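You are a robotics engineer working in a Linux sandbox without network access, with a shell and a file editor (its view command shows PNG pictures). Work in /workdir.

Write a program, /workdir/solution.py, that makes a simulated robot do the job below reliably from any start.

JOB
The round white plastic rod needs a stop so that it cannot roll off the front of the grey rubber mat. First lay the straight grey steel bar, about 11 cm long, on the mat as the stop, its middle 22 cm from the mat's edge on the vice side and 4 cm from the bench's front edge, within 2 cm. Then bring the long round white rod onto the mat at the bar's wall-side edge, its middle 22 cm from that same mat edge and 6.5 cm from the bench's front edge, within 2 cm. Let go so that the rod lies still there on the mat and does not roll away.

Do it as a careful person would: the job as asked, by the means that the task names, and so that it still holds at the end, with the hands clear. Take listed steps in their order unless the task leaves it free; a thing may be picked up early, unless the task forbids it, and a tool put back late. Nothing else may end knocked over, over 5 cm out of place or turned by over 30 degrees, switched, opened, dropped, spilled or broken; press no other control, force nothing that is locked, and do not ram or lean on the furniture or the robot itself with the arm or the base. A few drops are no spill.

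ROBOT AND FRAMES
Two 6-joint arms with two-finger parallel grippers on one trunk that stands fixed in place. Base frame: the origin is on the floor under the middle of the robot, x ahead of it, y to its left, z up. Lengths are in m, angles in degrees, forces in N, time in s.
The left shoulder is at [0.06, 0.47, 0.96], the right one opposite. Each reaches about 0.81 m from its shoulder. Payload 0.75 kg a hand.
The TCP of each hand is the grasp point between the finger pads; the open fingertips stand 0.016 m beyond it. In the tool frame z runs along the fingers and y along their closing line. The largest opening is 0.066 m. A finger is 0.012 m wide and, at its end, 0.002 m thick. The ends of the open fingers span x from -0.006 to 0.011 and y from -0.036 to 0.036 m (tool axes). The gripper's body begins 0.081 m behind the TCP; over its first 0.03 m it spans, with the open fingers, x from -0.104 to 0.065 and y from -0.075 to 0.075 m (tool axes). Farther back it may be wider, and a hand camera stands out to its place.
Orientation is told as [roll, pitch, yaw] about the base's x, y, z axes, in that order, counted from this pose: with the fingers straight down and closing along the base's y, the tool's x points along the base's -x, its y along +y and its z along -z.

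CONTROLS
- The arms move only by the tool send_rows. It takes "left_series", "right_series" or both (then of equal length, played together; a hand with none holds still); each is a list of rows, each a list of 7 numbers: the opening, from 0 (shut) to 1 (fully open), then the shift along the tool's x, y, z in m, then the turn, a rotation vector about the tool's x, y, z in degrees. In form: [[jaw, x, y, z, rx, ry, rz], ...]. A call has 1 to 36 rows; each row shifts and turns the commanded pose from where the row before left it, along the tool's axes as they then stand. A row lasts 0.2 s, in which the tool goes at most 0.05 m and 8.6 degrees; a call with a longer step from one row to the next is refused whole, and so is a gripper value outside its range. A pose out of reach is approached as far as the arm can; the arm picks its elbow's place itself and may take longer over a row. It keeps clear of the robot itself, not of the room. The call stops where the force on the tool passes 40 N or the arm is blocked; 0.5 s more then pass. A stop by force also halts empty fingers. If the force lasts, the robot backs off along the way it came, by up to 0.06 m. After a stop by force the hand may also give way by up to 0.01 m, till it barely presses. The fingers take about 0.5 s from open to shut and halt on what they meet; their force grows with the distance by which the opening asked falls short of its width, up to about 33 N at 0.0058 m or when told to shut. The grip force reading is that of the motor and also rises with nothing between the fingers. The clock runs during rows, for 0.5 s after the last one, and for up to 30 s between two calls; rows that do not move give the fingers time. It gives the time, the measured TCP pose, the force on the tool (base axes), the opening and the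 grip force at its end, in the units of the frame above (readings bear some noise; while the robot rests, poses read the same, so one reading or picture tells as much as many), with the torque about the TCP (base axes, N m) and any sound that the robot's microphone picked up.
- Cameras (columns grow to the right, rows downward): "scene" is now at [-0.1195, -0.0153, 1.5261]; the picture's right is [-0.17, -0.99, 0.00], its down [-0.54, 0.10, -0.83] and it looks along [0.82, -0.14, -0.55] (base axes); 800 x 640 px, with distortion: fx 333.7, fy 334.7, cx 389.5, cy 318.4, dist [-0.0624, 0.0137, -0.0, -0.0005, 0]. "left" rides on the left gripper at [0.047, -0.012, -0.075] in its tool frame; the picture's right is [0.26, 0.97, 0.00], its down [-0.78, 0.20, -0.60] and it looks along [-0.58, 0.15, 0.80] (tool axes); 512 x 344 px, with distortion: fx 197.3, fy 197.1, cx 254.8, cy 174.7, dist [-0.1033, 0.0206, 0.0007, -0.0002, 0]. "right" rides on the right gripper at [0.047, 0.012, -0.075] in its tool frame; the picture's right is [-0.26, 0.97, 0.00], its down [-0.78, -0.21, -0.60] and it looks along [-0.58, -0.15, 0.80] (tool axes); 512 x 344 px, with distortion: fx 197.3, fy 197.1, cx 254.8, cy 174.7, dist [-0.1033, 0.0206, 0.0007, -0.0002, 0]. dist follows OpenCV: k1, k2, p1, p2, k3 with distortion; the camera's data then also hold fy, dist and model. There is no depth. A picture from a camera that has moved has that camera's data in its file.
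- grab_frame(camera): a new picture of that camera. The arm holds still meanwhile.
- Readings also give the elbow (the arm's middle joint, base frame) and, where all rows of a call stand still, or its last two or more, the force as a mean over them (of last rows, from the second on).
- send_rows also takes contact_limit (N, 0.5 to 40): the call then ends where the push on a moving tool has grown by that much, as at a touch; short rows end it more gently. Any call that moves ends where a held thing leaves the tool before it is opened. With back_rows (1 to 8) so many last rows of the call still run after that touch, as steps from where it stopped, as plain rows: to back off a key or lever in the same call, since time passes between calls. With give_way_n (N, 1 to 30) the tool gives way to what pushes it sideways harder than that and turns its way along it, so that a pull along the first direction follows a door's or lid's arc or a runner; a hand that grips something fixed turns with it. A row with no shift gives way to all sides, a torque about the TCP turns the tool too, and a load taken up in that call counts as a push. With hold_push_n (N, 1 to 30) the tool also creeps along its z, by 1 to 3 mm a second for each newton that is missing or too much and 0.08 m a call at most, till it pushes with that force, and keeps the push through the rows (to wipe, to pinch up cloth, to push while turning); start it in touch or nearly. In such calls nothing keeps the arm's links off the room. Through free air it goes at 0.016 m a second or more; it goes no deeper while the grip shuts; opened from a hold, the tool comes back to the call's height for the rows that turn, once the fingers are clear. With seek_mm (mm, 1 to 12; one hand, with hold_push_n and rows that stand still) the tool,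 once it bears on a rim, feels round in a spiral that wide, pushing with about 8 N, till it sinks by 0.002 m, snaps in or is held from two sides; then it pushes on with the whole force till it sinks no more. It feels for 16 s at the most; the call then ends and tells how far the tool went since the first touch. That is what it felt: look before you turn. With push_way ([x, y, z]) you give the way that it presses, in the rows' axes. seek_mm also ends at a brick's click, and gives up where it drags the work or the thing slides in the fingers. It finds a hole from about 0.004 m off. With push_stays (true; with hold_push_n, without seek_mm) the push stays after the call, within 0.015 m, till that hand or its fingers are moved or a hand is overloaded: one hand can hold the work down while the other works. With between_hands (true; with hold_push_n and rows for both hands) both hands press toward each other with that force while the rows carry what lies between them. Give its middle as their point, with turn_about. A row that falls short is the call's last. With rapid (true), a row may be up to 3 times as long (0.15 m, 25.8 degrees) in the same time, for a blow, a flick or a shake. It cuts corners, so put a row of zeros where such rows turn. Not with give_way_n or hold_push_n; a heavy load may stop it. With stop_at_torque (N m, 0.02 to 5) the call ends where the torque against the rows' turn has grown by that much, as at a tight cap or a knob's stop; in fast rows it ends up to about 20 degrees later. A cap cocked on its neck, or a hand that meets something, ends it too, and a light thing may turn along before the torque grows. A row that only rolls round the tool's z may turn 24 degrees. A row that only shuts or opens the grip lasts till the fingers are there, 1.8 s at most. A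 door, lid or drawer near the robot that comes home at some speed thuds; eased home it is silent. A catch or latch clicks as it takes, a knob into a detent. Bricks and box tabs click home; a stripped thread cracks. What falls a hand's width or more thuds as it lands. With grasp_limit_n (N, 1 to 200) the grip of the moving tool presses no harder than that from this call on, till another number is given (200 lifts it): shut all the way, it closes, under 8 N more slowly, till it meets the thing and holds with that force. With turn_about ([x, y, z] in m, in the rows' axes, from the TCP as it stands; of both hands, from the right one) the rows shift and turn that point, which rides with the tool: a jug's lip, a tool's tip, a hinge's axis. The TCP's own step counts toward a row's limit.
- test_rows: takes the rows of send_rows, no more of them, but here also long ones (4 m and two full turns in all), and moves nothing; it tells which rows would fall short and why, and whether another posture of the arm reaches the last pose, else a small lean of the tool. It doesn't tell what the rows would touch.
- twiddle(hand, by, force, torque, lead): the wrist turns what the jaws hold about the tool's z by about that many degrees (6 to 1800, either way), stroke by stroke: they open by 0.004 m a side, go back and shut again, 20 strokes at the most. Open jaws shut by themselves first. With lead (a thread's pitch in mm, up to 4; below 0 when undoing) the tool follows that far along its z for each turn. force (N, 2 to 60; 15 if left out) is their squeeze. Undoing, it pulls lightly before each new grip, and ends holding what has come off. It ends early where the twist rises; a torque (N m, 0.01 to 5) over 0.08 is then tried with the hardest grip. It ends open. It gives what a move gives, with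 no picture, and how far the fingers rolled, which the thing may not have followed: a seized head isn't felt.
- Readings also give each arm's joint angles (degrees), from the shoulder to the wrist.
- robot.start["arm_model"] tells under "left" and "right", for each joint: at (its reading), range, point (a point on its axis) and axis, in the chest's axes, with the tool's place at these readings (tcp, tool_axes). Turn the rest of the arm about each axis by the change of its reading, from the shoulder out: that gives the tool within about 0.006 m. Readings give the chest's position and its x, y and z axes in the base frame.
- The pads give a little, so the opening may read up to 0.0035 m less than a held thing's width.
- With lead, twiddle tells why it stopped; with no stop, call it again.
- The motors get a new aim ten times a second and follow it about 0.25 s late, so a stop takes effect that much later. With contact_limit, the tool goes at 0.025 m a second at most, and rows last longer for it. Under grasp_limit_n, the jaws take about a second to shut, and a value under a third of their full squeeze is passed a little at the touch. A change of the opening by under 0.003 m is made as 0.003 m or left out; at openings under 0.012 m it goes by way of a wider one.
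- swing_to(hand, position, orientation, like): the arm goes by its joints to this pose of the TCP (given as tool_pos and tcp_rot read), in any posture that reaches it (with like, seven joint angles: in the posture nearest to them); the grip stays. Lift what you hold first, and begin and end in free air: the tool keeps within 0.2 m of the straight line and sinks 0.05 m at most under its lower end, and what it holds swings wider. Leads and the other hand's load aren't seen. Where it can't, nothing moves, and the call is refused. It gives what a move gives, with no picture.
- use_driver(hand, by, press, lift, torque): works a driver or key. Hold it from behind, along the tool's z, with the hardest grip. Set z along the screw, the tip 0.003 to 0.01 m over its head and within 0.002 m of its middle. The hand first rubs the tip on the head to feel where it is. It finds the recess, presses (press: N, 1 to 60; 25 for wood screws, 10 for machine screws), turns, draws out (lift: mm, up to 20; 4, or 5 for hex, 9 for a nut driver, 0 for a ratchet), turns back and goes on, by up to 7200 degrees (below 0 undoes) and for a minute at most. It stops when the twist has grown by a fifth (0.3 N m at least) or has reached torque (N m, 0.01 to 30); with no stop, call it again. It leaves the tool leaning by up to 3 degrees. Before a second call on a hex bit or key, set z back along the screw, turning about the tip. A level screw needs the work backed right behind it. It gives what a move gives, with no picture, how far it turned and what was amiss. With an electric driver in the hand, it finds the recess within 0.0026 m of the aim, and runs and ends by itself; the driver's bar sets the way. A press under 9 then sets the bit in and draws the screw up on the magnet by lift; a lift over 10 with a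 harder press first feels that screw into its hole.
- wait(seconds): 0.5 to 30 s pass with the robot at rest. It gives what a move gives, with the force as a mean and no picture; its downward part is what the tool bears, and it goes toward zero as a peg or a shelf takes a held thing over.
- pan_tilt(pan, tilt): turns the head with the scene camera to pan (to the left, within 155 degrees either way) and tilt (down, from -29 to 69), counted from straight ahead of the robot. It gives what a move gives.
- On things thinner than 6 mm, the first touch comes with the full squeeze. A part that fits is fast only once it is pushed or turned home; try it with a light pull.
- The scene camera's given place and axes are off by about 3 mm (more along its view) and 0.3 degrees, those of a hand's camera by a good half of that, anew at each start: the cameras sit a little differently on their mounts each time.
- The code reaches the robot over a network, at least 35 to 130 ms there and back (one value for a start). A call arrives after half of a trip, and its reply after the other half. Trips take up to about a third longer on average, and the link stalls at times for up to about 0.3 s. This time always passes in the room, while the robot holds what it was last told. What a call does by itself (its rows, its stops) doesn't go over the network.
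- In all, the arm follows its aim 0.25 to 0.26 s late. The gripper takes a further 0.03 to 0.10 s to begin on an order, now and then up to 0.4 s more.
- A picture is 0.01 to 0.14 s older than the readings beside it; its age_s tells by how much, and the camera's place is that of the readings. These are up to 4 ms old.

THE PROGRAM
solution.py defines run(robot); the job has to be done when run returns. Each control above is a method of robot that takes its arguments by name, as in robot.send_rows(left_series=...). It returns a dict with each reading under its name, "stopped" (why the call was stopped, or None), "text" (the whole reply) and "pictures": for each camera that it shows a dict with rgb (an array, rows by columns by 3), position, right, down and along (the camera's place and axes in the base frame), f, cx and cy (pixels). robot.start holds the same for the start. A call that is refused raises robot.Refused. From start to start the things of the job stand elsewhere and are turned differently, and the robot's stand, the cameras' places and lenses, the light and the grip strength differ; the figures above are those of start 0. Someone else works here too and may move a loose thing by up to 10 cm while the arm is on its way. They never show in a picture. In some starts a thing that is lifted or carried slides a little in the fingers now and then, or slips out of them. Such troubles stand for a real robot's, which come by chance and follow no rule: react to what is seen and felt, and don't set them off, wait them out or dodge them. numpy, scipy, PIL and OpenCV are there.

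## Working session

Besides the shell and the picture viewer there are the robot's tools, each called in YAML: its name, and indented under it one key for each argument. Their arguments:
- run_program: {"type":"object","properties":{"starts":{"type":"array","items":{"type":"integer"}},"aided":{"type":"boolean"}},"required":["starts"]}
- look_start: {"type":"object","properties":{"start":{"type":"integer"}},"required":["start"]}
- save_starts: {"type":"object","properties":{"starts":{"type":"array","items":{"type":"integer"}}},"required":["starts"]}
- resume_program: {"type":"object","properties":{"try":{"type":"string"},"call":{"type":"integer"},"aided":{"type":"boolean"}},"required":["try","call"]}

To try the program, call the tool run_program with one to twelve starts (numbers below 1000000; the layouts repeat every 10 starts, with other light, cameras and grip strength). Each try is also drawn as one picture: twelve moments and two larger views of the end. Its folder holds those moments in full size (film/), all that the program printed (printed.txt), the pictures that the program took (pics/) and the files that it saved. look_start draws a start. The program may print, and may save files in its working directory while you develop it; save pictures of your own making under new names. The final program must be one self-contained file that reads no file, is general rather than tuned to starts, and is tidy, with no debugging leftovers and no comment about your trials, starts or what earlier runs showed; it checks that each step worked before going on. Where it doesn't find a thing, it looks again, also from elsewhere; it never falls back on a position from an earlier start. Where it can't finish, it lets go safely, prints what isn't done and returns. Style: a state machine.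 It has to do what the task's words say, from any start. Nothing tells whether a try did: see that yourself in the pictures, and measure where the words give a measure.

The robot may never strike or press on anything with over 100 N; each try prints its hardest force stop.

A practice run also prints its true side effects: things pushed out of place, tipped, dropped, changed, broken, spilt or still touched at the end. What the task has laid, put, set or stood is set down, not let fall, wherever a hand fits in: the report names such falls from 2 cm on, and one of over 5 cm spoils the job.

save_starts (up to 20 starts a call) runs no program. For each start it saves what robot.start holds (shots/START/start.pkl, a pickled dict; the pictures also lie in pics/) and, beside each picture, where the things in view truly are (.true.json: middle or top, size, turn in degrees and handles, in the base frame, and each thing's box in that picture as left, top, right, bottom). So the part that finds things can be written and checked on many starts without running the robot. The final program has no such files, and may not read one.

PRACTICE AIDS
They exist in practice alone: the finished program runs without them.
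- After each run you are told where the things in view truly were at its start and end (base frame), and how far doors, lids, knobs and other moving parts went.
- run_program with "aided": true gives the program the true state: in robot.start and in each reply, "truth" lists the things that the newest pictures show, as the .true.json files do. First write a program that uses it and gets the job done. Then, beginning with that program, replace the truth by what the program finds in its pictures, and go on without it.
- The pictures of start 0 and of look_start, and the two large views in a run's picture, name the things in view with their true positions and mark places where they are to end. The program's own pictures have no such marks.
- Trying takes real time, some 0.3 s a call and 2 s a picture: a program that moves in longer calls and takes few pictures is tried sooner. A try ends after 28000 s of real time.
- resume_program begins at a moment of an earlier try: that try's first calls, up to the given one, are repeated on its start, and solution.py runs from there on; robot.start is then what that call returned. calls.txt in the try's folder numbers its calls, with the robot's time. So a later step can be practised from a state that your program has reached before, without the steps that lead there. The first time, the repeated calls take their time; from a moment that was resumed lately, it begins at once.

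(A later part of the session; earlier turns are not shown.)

```bash
cd /workdir && wc -l src/*.py && cat src/f_job.py
```

```text
   94 src/a_head.py
  191 src/b_fit.py
  243 src/c_scene.py
  279 src/d_arm.py
  222 src/e_plan.py
  446 src/f_job.py
 1475 total


# ---------------------------------------------------------------- the job

# Heights above the grasp.
SEARCH_LOOK = 0.130
FAR_LOOK = 0.090
NEAR_LOOK = 0.040
LIFT = 0.027
DRAW = 0.012

# How far below the bar's top the soft arm is aimed, which makes it press with a few newtons.
PRESS_DEPTH = 0.016

# The (u, v) over which a hand looks for a missing thing.
SEARCH_SPOTS = ((0.08, 0.12), (0.16, 0.12), (0.08, 0.0), (0.08, -0.12), (0.08, -0.24))

# How far from its goal a thing may be seen. As the rod's place follows from the bar's, the bar is allowed less
# until the rod's turn comes, though a step more each time that it is laid.
TOLERANCE = 0.015
TOLERANCE_STEP = 0.003

# From the bar's middle to the rod's: with a finger between them, the most that the open hand spans, and at the end.
ROD_LAID = 0.0295
ROD_SPANNED = 0.0355
ROD_SNUG = 0.0235


class State(Enum):
    STOW = auto()
    SURVEY = auto()
    SEARCH = auto()
    PLAN = auto()
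    FETCH = auto()
    APPROACH = auto()
    GRASP = auto()
    CARRY = auto()
    LINE_UP = auto()
    SET_DOWN = auto()
    RELEASE = auto()
    SNUG = auto()
    WATCH = auto()
    RECOVER = auto()
    GIVE_UP = auto()
    DONE = auto()


class Job:
    """Each state is a method that returns the next state. A Setback leads to RECOVER and a fresh survey."""
    MOST_PLANS = 30
    MOST_SETBACKS = 20
    TROUBLES = (Setback, ValueError, cv2.error)

    def __init__(self, robot):
        self.rig = Rig(robot)
        self.arms = {side: Arm(self.rig, side) for side in SIGN}
        self.head = np.array(robot.start["pictures"]["scene"]["position"])
        self.bench = self.obstacles = None
        self.places = {BAR: None, ROD: None}
        self.rod_from_bar = None
        self.bar_tolerance = TOLERANCE_STEP
        self.plans = self.setbacks = 0
        self.thing = self.planner = self.move = self.arm = self.grip = self.grasp_pose = self.put_pose = None
        self.trouble = ""

    def run(self):
        state = State.STOW
        while state is not State.DONE:
            try:
                state = getattr(self, state.name.lower())()
            except self.TROUBLES as setback:
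                self.setbacks += 1
                self.trouble = str(setback)
                print(f"{state.name}: {setback}")
                state = State.RECOVER if self.setbacks < self.MOST_SETBACKS else State.GIVE_UP

    # ---- looking

    def head_view(self, point, aside, lower):
        x, y, z = point - self.head
        self.rig.do("pan_tilt", pan=float(np.degrees(np.arctan2(y, x)) * 0.8 + aside),
                    tilt=float(np.clip(np.degrees(np.arctan2(-z, np.hypot(x, y))) + lower, 30, 66)))
        return self.rig.view("scene").restore_highlights()

    @staticmethod
    def sight(view, thing, expected, along, across, turn):
        """Where a hand's camera sees a thing, in the terms of that arm's readings."""
        place = Outline(view, thing, expected, FROM_HAND).fit(along, across, turn)
        if place.score < 0.3:
            raise Setback(f"the hand's camera does not find the {thing.name} where it was")
        return replace(place, middle=np.r_[place.middle[:2], expected.middle[2]])

    def sight_pair(self, bar, reach):
        """The bar near this place, and the way from its middle to the rod that was laid behind it."""
        view = self.arm.view()
        bar = self.sight(view, BAR, bar, 2 * reach, reach, 0.1)
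        view.hide(bar.corners(BAR), 0)
        expected = Place(bar.middle + ROD_LAID * self.wallward(bar) + UP * (ROD.height - BAR.height) / 2, bar.angle)
        return bar, self.sight(view, ROD, expected, 0.02, 0.016, 0.14).middle - bar.middle

    def wallward(self, place):
        """The direction across a place that leads to the wall."""
        return place.across * np.sign(place.across @ heading(self.bench.angle))

    def goal(self, thing):
        return self.bench.place(thing, *thing.goal)

    def planner_for(self, thing):
        return Planner(self.obstacles, self.arms, thing, self.places)

    def is_placed(self, thing):
        place, bar = self.places[thing], self.places[BAR]
        if place is None or bar is None:
            return False
        off = np.linalg.norm(self.bench.coordinates(place.middle)[:2] - thing.goal)
        if thing is BAR:
            parallel_to, in_place = self.goal(BAR), off < self.bar_tolerance
        else:
            behind = (place.middle - bar.middle) @ self.wallward(bar)
            parallel_to, in_place = bar, off < TOLERANCE and 0.012 < behind < ROD_SPANNED
        return in_place and abs(line_turn(place.angle - parallel_to.angle)) < np.radians(8)

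    @property
    def leads_to_goal(self):
        return np.allclose(self.move.target.middle, self.goal(self.thing).middle)

    @property
    def is_final_move(self):
        return self.thing is ROD and self.leads_to_goal

    # ---- moving

    def reach_over(self, pose, height):
        """From above, to where the hand's camera has the whole of a thing in view."""
        self.arm.parked = False
        self.arm.move(self.arm.within_reach(pose.at_height(TRANSIT_Z), 0.015), pace=0.04)
        self.hover(pose, height)

    def hover(self, pose, height):
        lookout = pose.shifted(height * UP + 0.015 * pose.axes[:, 0] * [1, 1, 0])
        self.arm.move(self.arm.within_reach(lookout, 0.005))

    def check_unmoved(self, seen, before, along, across):
        """The rod's ends show too poorly to go by."""
        shift = seen.middle - before.middle
        if abs(shift @ seen.across) > across or (self.thing is BAR and abs(shift @ seen.axis) > along):
            raise Setback(f"the {self.thing.name} is no longer where it was")

    def check_hold(self):
        if not self.arm.holds(self.thing):
            raise Setback(f"the {self.thing.name} is not in the fingers")

    def lift(self, pose, stretch):
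        """An arm that does not get the bar up at a long stretch is given a shorter one from then on."""
        try:
            self.arm.settle(pose, 0.004)
        except Setback:
            if self.arm.holds(BAR) and stretch > 0.55:
                self.arm.lifting_reach = min(self.arm.lifting_reach, stretch - 0.007)
            raise
        self.check_hold()

    def let_go(self):
        """Open a little and rise straight, so that no finger drags the thing or its neighbour."""
        self.arm.set_opening(self.arm.opening + (0.007 if self.thing is ROD else 0.012))
        self.arm.rise(0.035)

    def make_free(self):
        """Set down what is still held, and get the fingers clear."""
        arm = self.arm
        if arm is None or arm.parked:
            return
        if self.thing and arm.holds(self.thing):
            arm.lower_to_touch(arm.pose.at_height(BENCH_Z - 0.01))
            self.let_go()
        elif arm.pose.position[2] < MAT_Z + 0.06:
            arm.rise(0.03)

    def park_arms(self):
        for arm in self.arms.values():
            arm.park()

    def carrying_height(self, passed):
        """How far above its height on the wood the thing goes through these places."""
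        planner, source = self.planner, self.move.source
        if not self.move.pick.can_lift(self.thing):
            return self.bench.surface(source.middle) - BENCH_Z + DRAW
        if all(planner.gap(place) > 0.008 for place in passed):
            return LIFT
        return max(LIFT, planner.neighbour.middle[2] + other_than(self.thing).height / 2 - BENCH_Z + 0.015)

    # ---- the states

    def stow(self):
        self.park_arms()
        return State.SURVEY

    def survey(self):
        """With the head's camera, from up to three directions."""
        self.places = {BAR: None, ROD: None}
        for aside, lower in ((0, 0), (20, 8), (-20, -8)):
            if self.bench is None:
                self.bench = find_bench(self.head_view(np.array([0.4, 0.0, BENCH_Z]), 2 * aside, lower))
            if self.bench is None:
                continue
            view = self.head_view(self.bench.corner, aside, lower)
            bench = find_bench(view)
            if bench is None:
                continue
            self.bench, self.obstacles = bench, Obstacles(view, bench)
            bar = find_thing(view, bench, self.obstacles.vice, BAR) or self.places[BAR]
            rod = find_thing(view, bench, self.obstacles.vice, ROD, behind=bar) or self.places[ROD]
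            if bar and self.rod_from_bar is not None and (rod is None or rod.score < 1.5):
                rod = Place(bar.middle + self.rod_from_bar, bar.angle)
            self.places = {BAR: bar, ROD: rod}
            if bar and rod:
                return State.PLAN
        if self.obstacles is None:
            raise Setback("the bench's front edge and the mat are not found")
        return State.SEARCH

    def search(self):
        """What the head's camera misses may lie behind something, so a hand's camera looks from above."""
        for thing in (BAR, ROD):
            beside = self.places[other_than(thing)]
            spots = [self.bench.place(thing, *spot) for spot in SEARCH_SPOTS]
            if beside:
                spots.insert(0, self.bench.place(thing, *self.bench.coordinates(beside.middle)[:2]))
            for spot in spots:
                self.places[thing] = self.places[thing] or self.look_around(thing, spot)
        self.park_arms()
        return State.PLAN

    def look_around(self, thing, spot):
        grips = [Grip(side, lean, 0.0, 0.0) for side in SIGN for lean in Planner.LEANS]
        grip = self.planner_for(thing).easiest(grips, spot)[1]
        if grip is None:
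            return None
        if self.arm is not self.arms[grip.side]:
            self.park_arms()
        self.arm, spot = self.arms[grip.side], grip.facing(spot)
        self.reach_over(grip.pose(thing, spot), SEARCH_LOOK)
        view, error = self.arm.view(), np.zeros(3)
        other, beside = other_than(thing), self.places[other_than(thing)]
        if beside and np.linalg.norm(beside.middle - spot.middle) < 0.08:
            seen = self.sight(view, other, beside, 0.04, 0.025, 0.1)
            view.hide(seen.corners(other), 1)
            error = seen.middle - beside.middle
        found = Outline(view, thing, spot, FROM_HAND).fit(0.07, 0.09, 0.6)
        u, v, _ = self.bench.coordinates(found.middle - error)
        found = replace(self.bench.place(thing, u, v), angle=found.angle, score=found.score)
        return found if found.score > 0.6 and u > 0 and self.obstacles.clearance(found.middle[None]) > 0.003 else None

    def plan(self):
        thing = self.thing = next((thing for thing in (BAR, ROD) if not self.is_placed(thing)), None)
        if thing is None:
            print("Done: the bar lies on the mat as the stop, and the rod lies still at its wall side.")
            return State.DONE
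        self.plans += 1
        if self.plans > self.MOST_PLANS or self.places[thing] is None:
            self.trouble = f"the {thing.name} is not found" if self.places[thing] is None else "too many attempts"
            return State.GIVE_UP
        if thing is ROD:
            self.bar_tolerance = TOLERANCE
        self.rod_from_bar = None
        self.planner = self.planner_for(thing)
        self.move = self.planner.first_move(self.places[thing], self.goal(thing))
        if self.move is None:
            raise Setback(f"no hand can safely take the {thing.name} where it lies")
        self.arm = self.arms[self.move.pick.side]
        return State.FETCH if isinstance(self.move.pick, Hook) else State.APPROACH

    def fetch(self):
        """Hook a bar that no grip reaches, and draw it nearer. The next survey shows how far it came."""
        arm, move, hook = self.arm, self.move, self.move.pick
        arm.set_opening(0.0)
        self.reach_over(hook.pose(BAR, move.source), FAR_LOOK)
        seen = self.sight(arm.view(), BAR, move.source, 0.025, 0.02, 0.15)
        for _ in range(2):
            arm.settle(hook.pose(BAR, seen).shifted(NEAR_LOOK * UP), 0.003)
            seen = self.sight(arm.view(), BAR, seen, 0.015, 0.012, 0.08)
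        arm.touch_down(hook.pose(BAR, seen))
        pressing = arm.pose.shifted(-PRESS_DEPTH * UP)
        arm.slide([pressing, pressing.shifted(move.target.middle - move.source.middle)])
        arm.rise(0.035)
        return State.STOW

    def approach(self):
        """Look again and again on the way down, until the thing has kept its place between two near looks.

        After a setback, the first look is from another height.
        """
        arm, thing, grip, source = self.arm, self.thing, self.move.pick, self.move.source
        self.reach_over(grip.pose(thing, source), FAR_LOOK + 0.012 * (self.setbacks % 3))
        first = seen = self.sight(arm.view(), thing, source, 0.05 if thing is BAR else 0.025, 0.03, 0.15)
        self.check_unmoved(first, source, 0.035, 0.028)
        finger = 0.010 if thing is ROD else 0.004
        room = min((self.planner.gap(source) - finger) / 2,
                   Planner.FINGER_ROOM + self.planner.clearance(arm, grip.pose(thing, source)))
        arm.set_opening(thing.width + 2 * np.clip(room, 0.0035, 0.008))
        for look in range(5):
            arm.settle(grip.pose(thing, seen).shifted(NEAR_LOOK * UP), 0.003)
            before, seen = seen, self.sight(arm.view(), thing, seen, 0.03, 0.012, 0.08)
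            self.check_unmoved(seen, first, 0.02, 0.012)
            if thing is ROD:  # Its ends are out of view from this near.
                seen = replace(seen, middle=seen.middle - seen.axis * ((seen.middle - first.middle) @ seen.axis))
            if look and abs((seen.middle - before.middle) @ seen.across) < 0.002:
                self.grasp_pose = grip.pose(thing, seen)
                return State.GRASP
        raise Setback(f"the {thing.name} does not lie still")

    def grasp(self):
        """In a steep grip one finger rests on the bench first. The other gets lower once they are nearly shut."""
        self.arm.touch_down(self.grasp_pose)
        if self.move.pick.is_steep:
            self.arm.set_opening(np.hypot(self.thing.width, self.thing.height) + 0.002)
            self.arm.lower_to_touch(self.grasp_pose.shifted(-0.025 * UP))
        self.arm.set_opening(0.0)
        self.check_hold()
        return State.CARRY

    def carry(self):
        """Low over the bench, so that a slip does no harm."""
        arm, thing, move = self.arm, self.thing, self.move
        held, planned, across = arm.pose, move.pick.pose(thing, move.source), move.source.across
        misreading = held.position - planned.position - across * ((held.position - self.grasp_pose.position) @ across)
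        twist = turn_about_up(planned.offset_to(self.grasp_pose)[5])

        def holding_at(grip, place):
            pose = grip.pose(thing, place)
            return Pose(pose.position + misreading, twist @ pose.axes)

        def path(lift, spacing):
            poses = [held.at_height(on_wood + lift)]
            for grip, place in stops[:-1] if self.is_final_move else stops:
                waypoint = holding_at(grip, place).at_height(on_wood + lift)
                if np.linalg.norm(poses[-1].offset_to(waypoint)) > 0.005:
                    poses += poses[-1].line_to(waypoint, spacing, 0.5)
            return [arm.within_reach(pose, 0.006) for pose in poses]

        self.put_pose = holding_at(move.put, move.target)
        *route, end = self.planner.route(move.source, move.target)
        grips = [move.pick] * (len(route) - 1) + [move.put]
        stops = [(grip, self.planner.detour(grip, place)) for grip, place in zip(grips, route)] + [(move.put, end)]
        on_wood = max(held.position[2], planned.position[2]) - self.bench.surface(move.source.middle) + BENCH_Z
        passed = [replace(move.target, middle=move.source.middle + pose.position - held.position)
                  for pose in path(LIFT, 0.01)]
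        lifted, *onward = path(self.carrying_height(passed), 0.07)
        self.lift(lifted, arm.stretch(planned))
        for pose in onward:
            arm.move(pose, pace=0.012)
            self.check_hold()
        return State.LINE_UP if self.is_final_move else State.SET_DOWN

    def line_up(self):
        """The head's camera shows where the rod sits in the fingers, and the hand's camera where the bar lies."""
        arm, move = self.arm, self.move
        still_to_go = self.put_pose.position - arm.pose.position
        expected = replace(move.target, middle=move.target.middle - still_to_go)
        seen = Outline(arm.view("scene"), ROD, expected, HELD).fit(0.04, 0.012, 0.08)
        if seen.score > 0.55:
            self.put_pose = self.put_pose.shifted(expected.axis * ((expected.middle - seen.middle) @ expected.axis))

        misreading = self.put_pose.position - move.put.pose(ROD, move.target).position
        bar = replace(move.put.facing(self.places[BAR]), middle=self.places[BAR].middle + misreading)
        abreast = -move.put.offset * move.target.axis
        if move.put.offset:
            arm.move(arm.pose.shifted(abreast), pace=0.012)
        for _ in range(2):
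            view = arm.view()
            view.hide(arm.held_corners(ROD, move.put.lean), 3)
            bar = self.sight(view, BAR, bar, 0.03, 0.014, 0.1)
            back, rod = self.wallward(bar), move.target.middle + misreading
            rod = rod + back * (ROD_LAID - (rod - bar.middle) @ back)
            self.put_pose = move.put.pose(ROD, Place(rod, bar.angle))
            arm.settle(self.put_pose.shifted(0.020 * UP + abreast), 0.002)
            self.check_hold()
        return State.SET_DOWN

    def set_down(self):
        self.arm.touch_down(self.put_pose)
        self.check_hold()
        return State.RELEASE

    def release(self):
        self.let_go()
        if self.thing is BAR and self.leads_to_goal:
            self.bar_tolerance = min(self.bar_tolerance + TOLERANCE_STEP, TOLERANCE)
        return State.SNUG if self.is_final_move else State.STOW

    def spanning(self, bar, centre):
        """The open hand over both things, its middle this far behind the bar's."""
        return self.grip.pose(BAR, replace(bar, middle=bar.middle + centre * self.wallward(bar)))

    def snug(self):
        """A finger needed room between the two, so the open hand now spans both and eases the rod up to the bar."""
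        arm, bar = self.arm, self.move.put.facing(self.places[BAR])
        rear_finger_lower = np.radians(-3) * (bar.across @ self.wallward(bar))
        grips = [Grip(arm.side, lean, 0.0, rear_finger_lower) for lean in Planner.LEANS]
        self.grip = self.planner_for(BAR).easiest(grips, bar)[1] or self.move.put
        arm.set_opening(FULL_OPENING)
        self.hover(self.spanning(bar, 0.008), FAR_LOOK)
        bar, _ = self.sight_pair(bar, 0.02)
        for _ in range(3):
            arm.settle(self.spanning(bar, 0.008).shifted(NEAR_LOOK * UP), 0.003)
            bar, to_rod = self.sight_pair(bar, 0.01)
            behind = to_rod @ self.wallward(bar)
            if not ROD_SNUG + 0.003 < behind < ROD_SPANNED:
                break
            front, rear = -BAR.width / 2 - 0.001, ROD_SNUG + ROD.width / 2
            centre = max((front + rear) / 2, behind + ROD.width / 2 + 0.004 - FULL_OPENING / 2)
            arm.touch_down(self.spanning(bar, centre))
            arm.ease_opening(2 * (centre - front))
            arm.set_opening(FULL_OPENING - 0.008)
            arm.rise(0.035)
            arm.set_opening(FULL_OPENING)
        self.hover(self.spanning(bar, 0.008), FAR_LOOK)
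        return State.WATCH

    def watch(self):
        """The rod has to keep its place. The bar may hide it from the head's camera, so that place is kept in mind."""
        bar, before = self.sight_pair(self.grip.facing(self.places[BAR]), 0.02)
        self.rig.do("wait", seconds=2.0)
        bar, after = self.sight_pair(bar, 0.005)
        if abs((after - before) @ bar.across) > 0.001:
            raise Setback("the white rod is not at rest")
        self.rod_from_bar = after
        return State.STOW

    def recover(self):
        self.make_free()
        return State.STOW

    def give_up(self):
        try:
            self.make_free()
            self.park_arms()
        except self.TROUBLES as setback:
            print(f"The hands could not be stowed: {setback}")
        undone = " and the ".join(thing.name for thing in (BAR, ROD) if not self.is_placed(thing))
        print(f"Not done: laying the {undone} ({self.trouble})." if undone else f"Not confirmed: {self.trouble}.")
        return State.DONE


def run(robot):
    Job(robot).run()
```

```bash
cd /workdir && cat src/d_arm.py
```

```text
# ---------------------------------------------------------------- the arms

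SIGN = {"left": 1, "right": -1}
FINGERS_DOWN = np.diag([-1.0, 1.0, -1.0])
ARM_LINK = 0.303
FOREARM_RADIUS = 0.032
WRIST_TO_TCP = 0.200
TRANSIT_Z = 1.110

# From shoulder to wrist. With the arm any straighter, its joints' friction reads as a force that stops it.
REACH = 0.578
REACH_WITH_BAR = 0.570


class Setback(Exception):
    """A step did not work as it should."""


@dataclass(frozen=True)
class Pose:
    position: np.ndarray
    axes: np.ndarray

    @property
    def wrist(self):
        return self.position - WRIST_TO_TCP * self.axes[:, 2]

    def shifted(self, shift):
        return Pose(self.position + shift, self.axes)

    def at_height(self, z):
        return self.shifted(UP * (z - self.position[2]))

    def points(self, in_tool_axes):
        return self.position + in_tool_axes @ self.axes.T

    def offset_to(self, other):
        """Shift and rotation vector, in base axes."""
        return np.r_[other.position - self.position, cv2.Rodrigues(other.axes @ self.axes.T)[0].ravel()]

    def line_to(self, other, shift, turn):
        """Evenly spaced poses up to the other one, no farther apart than this shift and turn."""
        offset = self.offset_to(other)
        count = int(max(np.linalg.norm(offset[:3]) / shift, np.linalg.norm(offset[3:]) / turn)) + 1
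        return [Pose(self.position + offset[:3] * share, cv2.Rodrigues(offset[3:] * share)[0] @ self.axes)
                for share in np.arange(1, count + 1) / count]


class Rig:
    """The robot and its newest readings."""

    def __init__(self, robot):
        self.robot, self.reading = robot, robot.start

    def do(self, control, **arguments):
        try:
            self.reading = getattr(self.robot, control)(**arguments)
        except self.robot.Refused as refusal:
            raise Setback(f"{control} was refused: {refusal}") from None

    def view(self, camera):
        return View(self.robot.grab_frame(camera=camera)["pictures"][camera])


class Arm:
    """Moves one hand to within about two millimetres in spite of its soft, sticky joints.

    A joint starts to move only once its command leads it by some lag, which depends on the way it is to go.
    Every move adds that lag to the command, and corrects its estimate from where the joints came to rest.
    """
    # The lag of each joint: from friction alone, and for each metre of lever from friction, own weight and the bar.
    SLACK = np.radians([0.13, 0.30, 0.28, 0.10, 0.16, 0.13])
    DRAG = np.radians([0.0, 1.6, 0.0, 0.0, 0.0, 0.0])
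    SAG = np.radians([0.0, 2.65, 1.5, 0.0, 0.0, 0.0])
    BAR_SAG = np.radians([0.0, 1.35, 0.7, 0.0, 0.9, 0.0])
    # A joint is left where it is over a smaller error than this.
    STILL = np.radians([0.05, 0.06, 0.08, 0.15, 0.12, 0.15])
    TURN_BACK = np.radians([0.08, 0.15, 0.18, 0.25, 0.25, 0.25])

    def __init__(self, rig, side):
        self.rig, self.side = rig, side
        start = rig.reading
        model = start["arm_model"][side]
        chest = Pose(np.array(start["chest position"]), np.array(start["chest axes"]).T)
        self.real_joints = np.linalg.norm(model["axis"], axis=1) > 0.5
        self.model_angles = np.radians(model["at"])[self.real_joints]
        self.pivots = chest.points(np.array(model["point"])[self.real_joints])
        hinges = np.array(model["axis"])[self.real_joints] @ chest.axes.T
        self.hinges = hinges / np.linalg.norm(hinges, axis=1, keepdims=True)
        self.model_tool = Pose(chest.points(np.array(model["tcp"])),
                               Rotation.from_matrix(chest.axes @ np.array(model["tool_axes"]).T).as_matrix())
        self.shoulder = self.pivots[1]
        self.aim = self.pose
        self.jaw = 1.0
        self.parked = False
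        self.way = np.zeros(6)
        self.learned = np.zeros((2, 6))
        self.lifting_reach = REACH_WITH_BAR

    def read(self, name):
        return self.rig.reading[f"{self.side}_{name}"]

    @property
    def pose(self):
        turn = Rotation.from_euler("xyz", self.read("tcp_rot"), degrees=True).as_matrix()
        return Pose(np.array(self.read("tool_pos"), float), turn @ FINGERS_DOWN)

    @property
    def opening(self):
        return self.read("grip_width")

    def forward(self, angles):
        """The tool's pose at these joint angles, and its Jacobian."""
        turn, shift, pivots, hinges = np.eye(3), np.zeros(3), [], []
        for hinge, pivot, angle in zip(self.hinges, self.pivots, angles - self.model_angles):
            pivots.append(turn @ pivot + shift)
            hinges.append(turn @ hinge)
            joint = cv2.Rodrigues(hinge * angle)[0]
            turn, shift = turn @ joint, shift + turn @ (pivot - joint @ pivot)
        pose = Pose(turn @ self.model_tool.position + shift, turn @ self.model_tool.axes)
        return pose, np.hstack([np.cross(hinges, pose.position - np.array(pivots)), hinges]).T

    def angles_for(self, pose, near=None):
        angles = np.radians(self.read("joint angles"))[self.real_joints] if near is None else near
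        for _ in range(40):
            reached, jacobian = self.forward(angles)
            error = reached.offset_to(pose)
            if np.abs(error).max() < 1e-5:
                break
            step = np.linalg.solve(jacobian.T @ jacobian + 1e-6 * np.eye(6), jacobian.T @ error)
            angles = angles + step * min(1, 0.2 / np.abs(step).max())
        return angles

    def lag(self, angles, way):
        """How far each command has to lead its joint, if that is to go this way (1, -1, or between to rest)."""
        lever = self.forward(angles)[1][2]
        sag = lever * (self.SAG + self.BAR_SAG * self.holds(BAR))
        learned = self.learned[0] * (1 + way) / 2 + self.learned[1] * (1 - way) / 2
        return sag + way * (self.SLACK + self.DRAG * np.abs(lever)) + learned

    def elbow_for(self, pose):
        """Upper arm and forearm are of one length, and the elbow stands above the line between their ends."""
        half = (pose.wrist - self.shoulder) / 2
        upward = UP - half * half[2] / (half @ half)
        return self.shoulder + half + upward * np.sqrt(max(ARM_LINK ** 2 - half @ half, 0) / (upward @ upward))

    def stretch(self, pose):
        """From shoulder to wrist, once the hand has lifted a thing from this pose."""
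        return np.linalg.norm(pose.wrist + 0.03 * UP - self.shoulder)

    def within_reach(self, pose, spare=0.0):
        """The pose, drawn level toward the shoulder as far as needed."""
        reach = (REACH_WITH_BAR if self.holds(BAR) else REACH) - spare
        arm = pose.wrist - self.shoulder
        excess = 1 - np.sqrt(reach ** 2 - arm[2] ** 2) / np.linalg.norm(arm[:2])
        return pose.shifted(-max(excess, 0) * arm * [1, 1, 0])

    def send(self, aims):
        rows = []
        for aim in aims:
            for step in self.aim.line_to(aim, 0.048, np.radians(8.3)):
                shift, turn = self.aim.offset_to(step).reshape(2, 3) @ self.aim.axes
                rows.append([self.jaw, *shift.tolist(), *np.degrees(turn).tolist()])
                self.aim = step
        for first in range(0, len(rows), 36):
            self.rig.do("send_rows", **{f"{self.side}_series": rows[first:first + 36]})
            if self.rig.reading["stopped"]:
                self.aim = self.pose
                raise Setback(f"the {self.side} arm was stopped: {self.rig.reading['stopped']}")

    def move(self, goal, pace=0.025, free=True, start=None):
        """Go straight to the goal, by pace metres a row. Only a move through free air teaches the lags."""
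        start = start or self.pose
        angles = self.angles_for(start)
        lag = self.angles_for(self.aim) - angles
        turn_back = self.TURN_BACK if free else 3 * self.TURN_BACK
        moved, aims = np.zeros(6, bool), []
        for pose in start.line_to(self.within_reach(goal), pace, np.radians(5)):
            target = self.angles_for(pose, angles)
            way = np.sign(target - angles)
            moving = np.abs(target - angles) > np.where(way == self.way, self.STILL, turn_back)
            moved |= moving
            self.way = np.where(moving, way, self.way)
            lag = np.where(moving, self.lag(target, way), lag)
            if not aims:
                aims.append(self.forward(angles + lag)[0])
            angles = np.where(moving, target, angles)
            aims.append(self.forward(angles + lag)[0])
        self.send(aims + aims[-1:])
        if free:
            surprise = np.clip(angles - self.angles_for(self.pose), -0.012, 0.012) * moved
            self.learned += 0.4 * surprise * [self.way > 0, self.way < 0]

    def settle(self, goal, tolerance, pace=0.012):
        """Move, then correct until the hand is within the tolerance or will get no nearer."""
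        goal = self.within_reach(goal)
        for _ in range(4):
            self.move(goal, pace)
            error = np.linalg.norm(self.pose.offset_to(goal) * [1, 1, 0.4, 0.06, 0.06, 0.06])
            if error < tolerance:
                return
        if error > tolerance + 0.007:
            raise Setback(f"the {self.side} hand does not get to its place")

    def lower_to_touch(self, lowest):
        """Step straight down toward this pose until the hand sinks no more, then take the push off it."""
        step = 0.003
        self.way = np.sign(self.angles_for(self.pose.shifted(-step * UP)) - self.angles_for(self.pose))
        for z in np.arange(self.pose.position[2] - step, lowest.position[2], -step):
            before = self.pose.position[2]
            self.move(lowest.at_height(z), free=False)
            short, sunk = self.pose.position[2] - z, before - self.pose.position[2]
            if short > 0.0065 or (short > 0.004 and sunk < 0.001):
                angles = self.angles_for(self.pose)
                self.send([self.forward(angles + self.lag(angles, 0.3 * self.way))[0]] * 2)
                return
        raise Setback("the hand found nothing to rest on")

    def touch_down(self, pose):
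        """Come down on a pose whose true height may differ from its reading by a good centimetre."""
        self.settle(pose.shifted(0.018 * UP), 0.002)
        self.lower_to_touch(pose.shifted(-0.025 * UP))

    def slide(self, poses):
        """Aim at poses that lie below what the hand rests on, so that it presses all the way."""
        for start, goal in zip([self.pose] + poses, poses):
            self.move(goal, pace=0.007, free=False, start=self.within_reach(start))

    def rise(self, height):
        self.move(self.pose.shifted(height * UP), pace=0.007)

    def set_opening(self, opening):
        self.jaw = float(np.clip(opening / FULL_OPENING, 0, 1))
        self.send([self.aim] * 2)

    def ease_opening(self, opening):
        """Change the opening slowly, so that what a finger pushes gains no speed."""
        count = int(abs(opening - self.jaw * FULL_OPENING) / 0.0032) or 1
        jaws = np.linspace(self.jaw, opening / FULL_OPENING, count + 1)[1:].tolist()
        self.rig.do("send_rows", **{f"{self.side}_series": [[jaw] + [0.0] * 6 for jaw in jaws]})
        self.jaw = jaws[-1]

    def park(self):
        """Rise and go out of the head camera's way. The last swing makes the command known exactly."""
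        if self.parked:
            return
        if self.pose.position[2] < TRANSIT_Z - 0.02:
            self.move(self.within_reach(self.pose.at_height(TRANSIT_Z), 0.015))
        yaw = -90.0 * SIGN[self.side]
        park = Pose(self.shoulder + (0.22, 0.0, 0.18), turn_about_up(np.radians(yaw)) @ FINGERS_DOWN)
        self.jaw = 1.0
        self.move(park, pace=0.04)
        self.rig.do("swing_to", hand=self.side, position=park.position.tolist(), orientation=[0.0, 0.0, yaw])
        self.aim = self.pose if self.rig.reading["stopped"] else park
        self.way = np.zeros(6)
        self.parked = True

    def holds(self, thing):
        return self.jaw == 0 and -0.0045 < self.opening - thing.width < 0.4 * thing.height

    def held_corners(self, thing, lean):
        """A box around wherever along its length a held thing may be."""
        half = np.array([0.8 * thing.length, thing.width / 2, thing.height / 2 + 0.002])
        level = Rotation.from_euler("Y", lean).apply(box_corners(-half, half))
        return self.pose.points(level + (0, 0, TIP - thing.height / 2))

    def view(self, camera=None):
        """A picture, by default of the hand's own camera, with the fingers hidden."""
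        view = self.rig.view(camera or self.side)
        for part in finger_parts(FINGER_WEDGE, self.opening) + finger_parts(FINGER_ROOT, self.opening):
            view.hide(self.pose.points(part), 1 if camera else 4)
        return view


def finger_parts(part, opening):
    """This part of both fingers, in tool axes."""
    return [(part + (0, opening / 2, 0)) * (1, side, 1) for side in (1, -1)]
```

```bash
cd /workdir && python dev/rep.py runs/029_start97 2>&1 | cut -c1-220 | head -90; cat dev/rep.py
```

```text
9   survey [ -1.3  -8.0] | bar [101.9 154.8] -91.1 s1.22 | rod [ 34.5 141.2] -90.4 s1.77
9   >> steel bar left off 0.00 lean 0 tilt 0 0 to [ 0.043 -0.216]
12   fit bar 0.70 [  9.6   0.7   2.3  -1.7  -3.7  -0.2] at [100.1 156.4] -88.8 
15   fit bar 0.72 [ -2.7   0.1  -0.6  -1.2  -3.2  -0.3] at [100.0 153.8] -89.4 
17   fit bar 0.72 [  0.0  -0.1  -0.0  -1.4  -3.1  -0.5] at [100.2 153.8] -89.5 
56   survey [ -1.3  -8.0] | bar [ 36.1 -214.0] -89.5 s1.35 | rod [ 34.4 141.3] -90.5 s1.76
56   >> steel bar left off 0.00 lean 0 tilt 0 0 to [ 0.043 -0.216]
59   fit bar 0.78 [  5.3  -8.9   1.8  -2.6  -3.7  -0.7] at [ 43.6 -216.6] -87.8 
62   fit bar 0.66 [ -2.1   2.2  -0.6  -2.3  -3.7  -0.7] at [ 41.5 -218.9] -88.3 
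64   fit bar 0.67 [ -0.1   0.2   0.0  -2.1  -3.9  -0.5] at [ 41.3 -219.0] -88.3 
95   survey [ -1.3  -8.0] | bar [ 42.8 -217.7] -90.9 s1.37 | rod [ 34.5 141.3] -90.4 s1.76
95   >> white rod left off 0.00 lean 0 tilt 0 0 to [ 0.065 -0.215]
98   fit rod 0.75 [  8.2   2.8   1.1  -0.6   0.0  -0.0] at [ 30.4 141.5] -89.3 
101   fit rod 0.74 [ -1.4  -0.1  -0.7  -0.6   1.1  -0.0] at [ 30.5 140.1] -90.0 
103   fit rod 0.74 [ -2.6  -0.4   0.1  -0.8   0.4   0.0] at [ 30.9 138.8] -89.9 
112   >> GRASP: the left arm was stopped: stopped in row 3 (left hand): the force on the tool passed its limit at 41 N (the readings are from after the stop); the commanded pose is now the measured one
118   survey [ -1.3  -8.0] | bar [ 42.8 -217.7] -91.2 s1.37 | rod [ 34.4 141.2] -90.4 s1.76
118   >> white rod left off 0.00 lean 0 tilt 0 0 to [ 0.065 -0.215]
121   fit rod 0.75 [  9.1   2.9   1.2  -0.7   0.0   0.0] at [ 30.2 142.4] -89.2 
124   fit rod 0.72 [ -8.2  -0.8  -0.2  -2.4  -1.2   0.0] at [ 31.1 134.1] -89.5 
126   fit rod 0.72 [ -7.1   0.2  -0.2  -1.6  -0.9  -0.1] at [ 30.9 135.3] -89.6 
135   >> GRASP: the left arm was stopped: stopped in row 3 (left hand): the force on the tool passed its limit at 42 N (the readings are from after the stop); the commanded pose is now the measured one
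141   survey [ -1.3  -8.0] | bar [ 42.7 -217.8] -91.0 s1.38 | rod [ 34.4 141.3] -90.6 s1.75
141   >> white rod left off 0.00 lean 0 tilt 0 0 to [ 0.065 -0.215]
144   fit rod 0.75 [  9.3   2.9   1.4  -1.0   0.4   0.0] at [ 30.3 142.7] -89.1 
147   fit rod 0.73 [ -9.5  -0.5  -0.5  -2.6  -1.9  -0.0] at [ 31.0 133.2] -89.7 
149   fit rod 0.74 [ -6.2   0.0  -0.1  -1.6  -0.5  -0.0] at [ 30.9 136.5] -89.8 
170   fit bar 0.75 [ -5.2  -8.2   1.2  -0.1  -0.3   0.4] at [ 47.4 -221.2] -89.8 
172   fit bar 0.76 [  0.2   0.0   0.2  -0.1  -0.4  -0.3] at [ 47.3 -220.9] -89.6 
189   fit bar 0.66 [  8.4  -8.2   2.0  -1.1  -2.6  -0.3] at [ 49.7 -217.5] -89.0 
189   fit rod 0.85 [  1.2  -1.7  -0.8  -0.6   0.1   0.0] at [ 80.9 -215.8] -89.8 
191   fit bar 0.62 [ -2.1   2.2  -0.4  -1.9  -2.5  -0.6] at [ 47.6 -219.6] -89.4 
191   fit rod 0.81 [  0.3  -1.7  -0.8  -1.0  -0.4   0.4] at [ 78.8 -219.0] -90.2 
206   fit bar 0.64 [ -0.2  -0.8  -0.2  -2.2  -2.2  -1.4] at [ 48.3 -219.8] -89.6 
206   fit rod 0.79 [ -0.1   8.2   0.0  -1.5  -0.9   0.0] at [ 69.7 -219.7] -89.6 
208   fit bar 0.65 [  8.6  -8.8   1.9  -1.6  -2.8  -0.4] at [ 50.4 -217.4] -89.1 
208   fit rod 0.82 [  0.6   8.0  -0.1  -1.3  -0.3   0.0] at [ 71.9 -216.4] -89.3 
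210   fit bar 0.64 [  0.1   0.1   0.1  -1.3  -2.7  -0.1] at [ 50.3 -217.2] -89.0 
210   fit rod 0.82 [  0.7   8.0  -0.1  -0.9  -0.3  -0.0] at [ 71.7 -216.2] -89.1 
215   survey [ -1.3  -8.0] | bar [ 44.1 -217.0] -90.9 s1.28 | rod [ 65.5 -215.9] -90.9 s0.00
215   >> Done: the bar lies on the mat as the stop, and the rod lies still at its wall side.
calls 216 time 304.1
"""rep.py RUN [m] : events of a run; m adds the moves; writes pics/m.png with the fits"""
import sys,pickle; sys.path.insert(0,'/workdir/dev')
import numpy as np, cv2
from vis import things; from mont import mont; from kin import COR
np.set_printoptions(precision=1,suppress=True,linewidth=220,formatter={'float':lambda x:'%5.1f'%x})
f=sys.argv[1]; L=pickle.load(open(f+'/log.pkl','rb')); E=pickle.load(open(f+'/ev.pkl','rb')); cor=np.array(COR[int(f.split('start')[1])%10])
NM={'steel bar':'tarnished steel bar','white rod':'long white rod'}
def tr(i,n):
    if 'truth' not in L[i][2]: return ''
    t=things(L[i][2]).get(NM[n])
    return ' TRUE %s z%.1f %.1f'%((np.array(t['centre'][:2])-cor)*1e3,t['centre'][2]*1e3,t['yaw']) if t else ''
ims={}
for i,(n,k,o) in enumerate(L):
    if n=='grab_frame' and k['camera']!='scene': ims[i]=o['pictures'][k['camera']]['rgb'].copy()
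for e in E:
    k=e['kind']; i=e['i']; lo=[int(a) for a in sys.argv[2:] if a.isdigit()]
    if lo and (i<lo[0] or len(lo)>1 and i>lo[1]): continue
    if k=='state': 
        if 'm' in sys.argv: print(i,e['name'].upper())
    elif k in('print','plan'): print(i,'  >>',e['text'])
    elif k=='survey': print(i,'  survey',(e['corner'][:2]-cor)*1e3,*['| %s %s'%(n[-3:],'None' if p is None else '%s %.1f s%.2f'%((p[0][:2]-e['corner'][:2])*1e3,(np.degrees(p[1]))%180-180,p[2]))+tr(i,n) for n,p in e['places'].items()])
    elif k=='fit' and e['view'] in ims:
        p=e['place']; print(i,'  fit',e['thing'][-3:],'%.2f'%p[2],e['guess']*[1e3,1e3,57.3,1e3,57.3,57.3],'at',(p[0][:2]-cor)*1e3,'%.1f'%(np.degrees(p[1])%180-180),tr(e['view'],e['thing']))
        im=ims[e['view']]; c=np.unpackbits(e['clear'])[:im.shape[0]*im.shape[1]].reshape(im.shape[:2]); im[c==0,2]=110
        for uv in e['px']: cv2.polylines(im,[np.round(uv*16).astype(np.int32)],False,(255,0,0),1,cv2.LINE_AA,4)
    elif k=='move' and 'm' in sys.argv: print(i,'   ',e['side'][0],'free' if e['free'] else 'STEP',(e['p1']-[*cor,.88])*1e3,'err',e['err']*[1e3,1e3,1e3,57.3,57.3,57.3],'w%.1f'%(e['w']*1e3),'Fz',e['F'][2], 'q' in sys.argv and 'dq %s lag %s'%(np.degrees(e['q1']-e['q0']),np.degrees(e['l1'])*10) or '')
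for i,im in ims.items(): cv2.putText(im,str(i),(5,335),0,1,(255,255,0),2)
lo=[int(a) for a in sys.argv[2:] if a.isdigit()]+[0]
ims=[im for i,im in ims.items() if i>=lo[0]][:15]
if ims: mont(ims,'/workdir/pics/m.png',5,.7)
print('calls',len(L),'time',[o['time'] for n,k,o in L if 'time' in o][-1])
```

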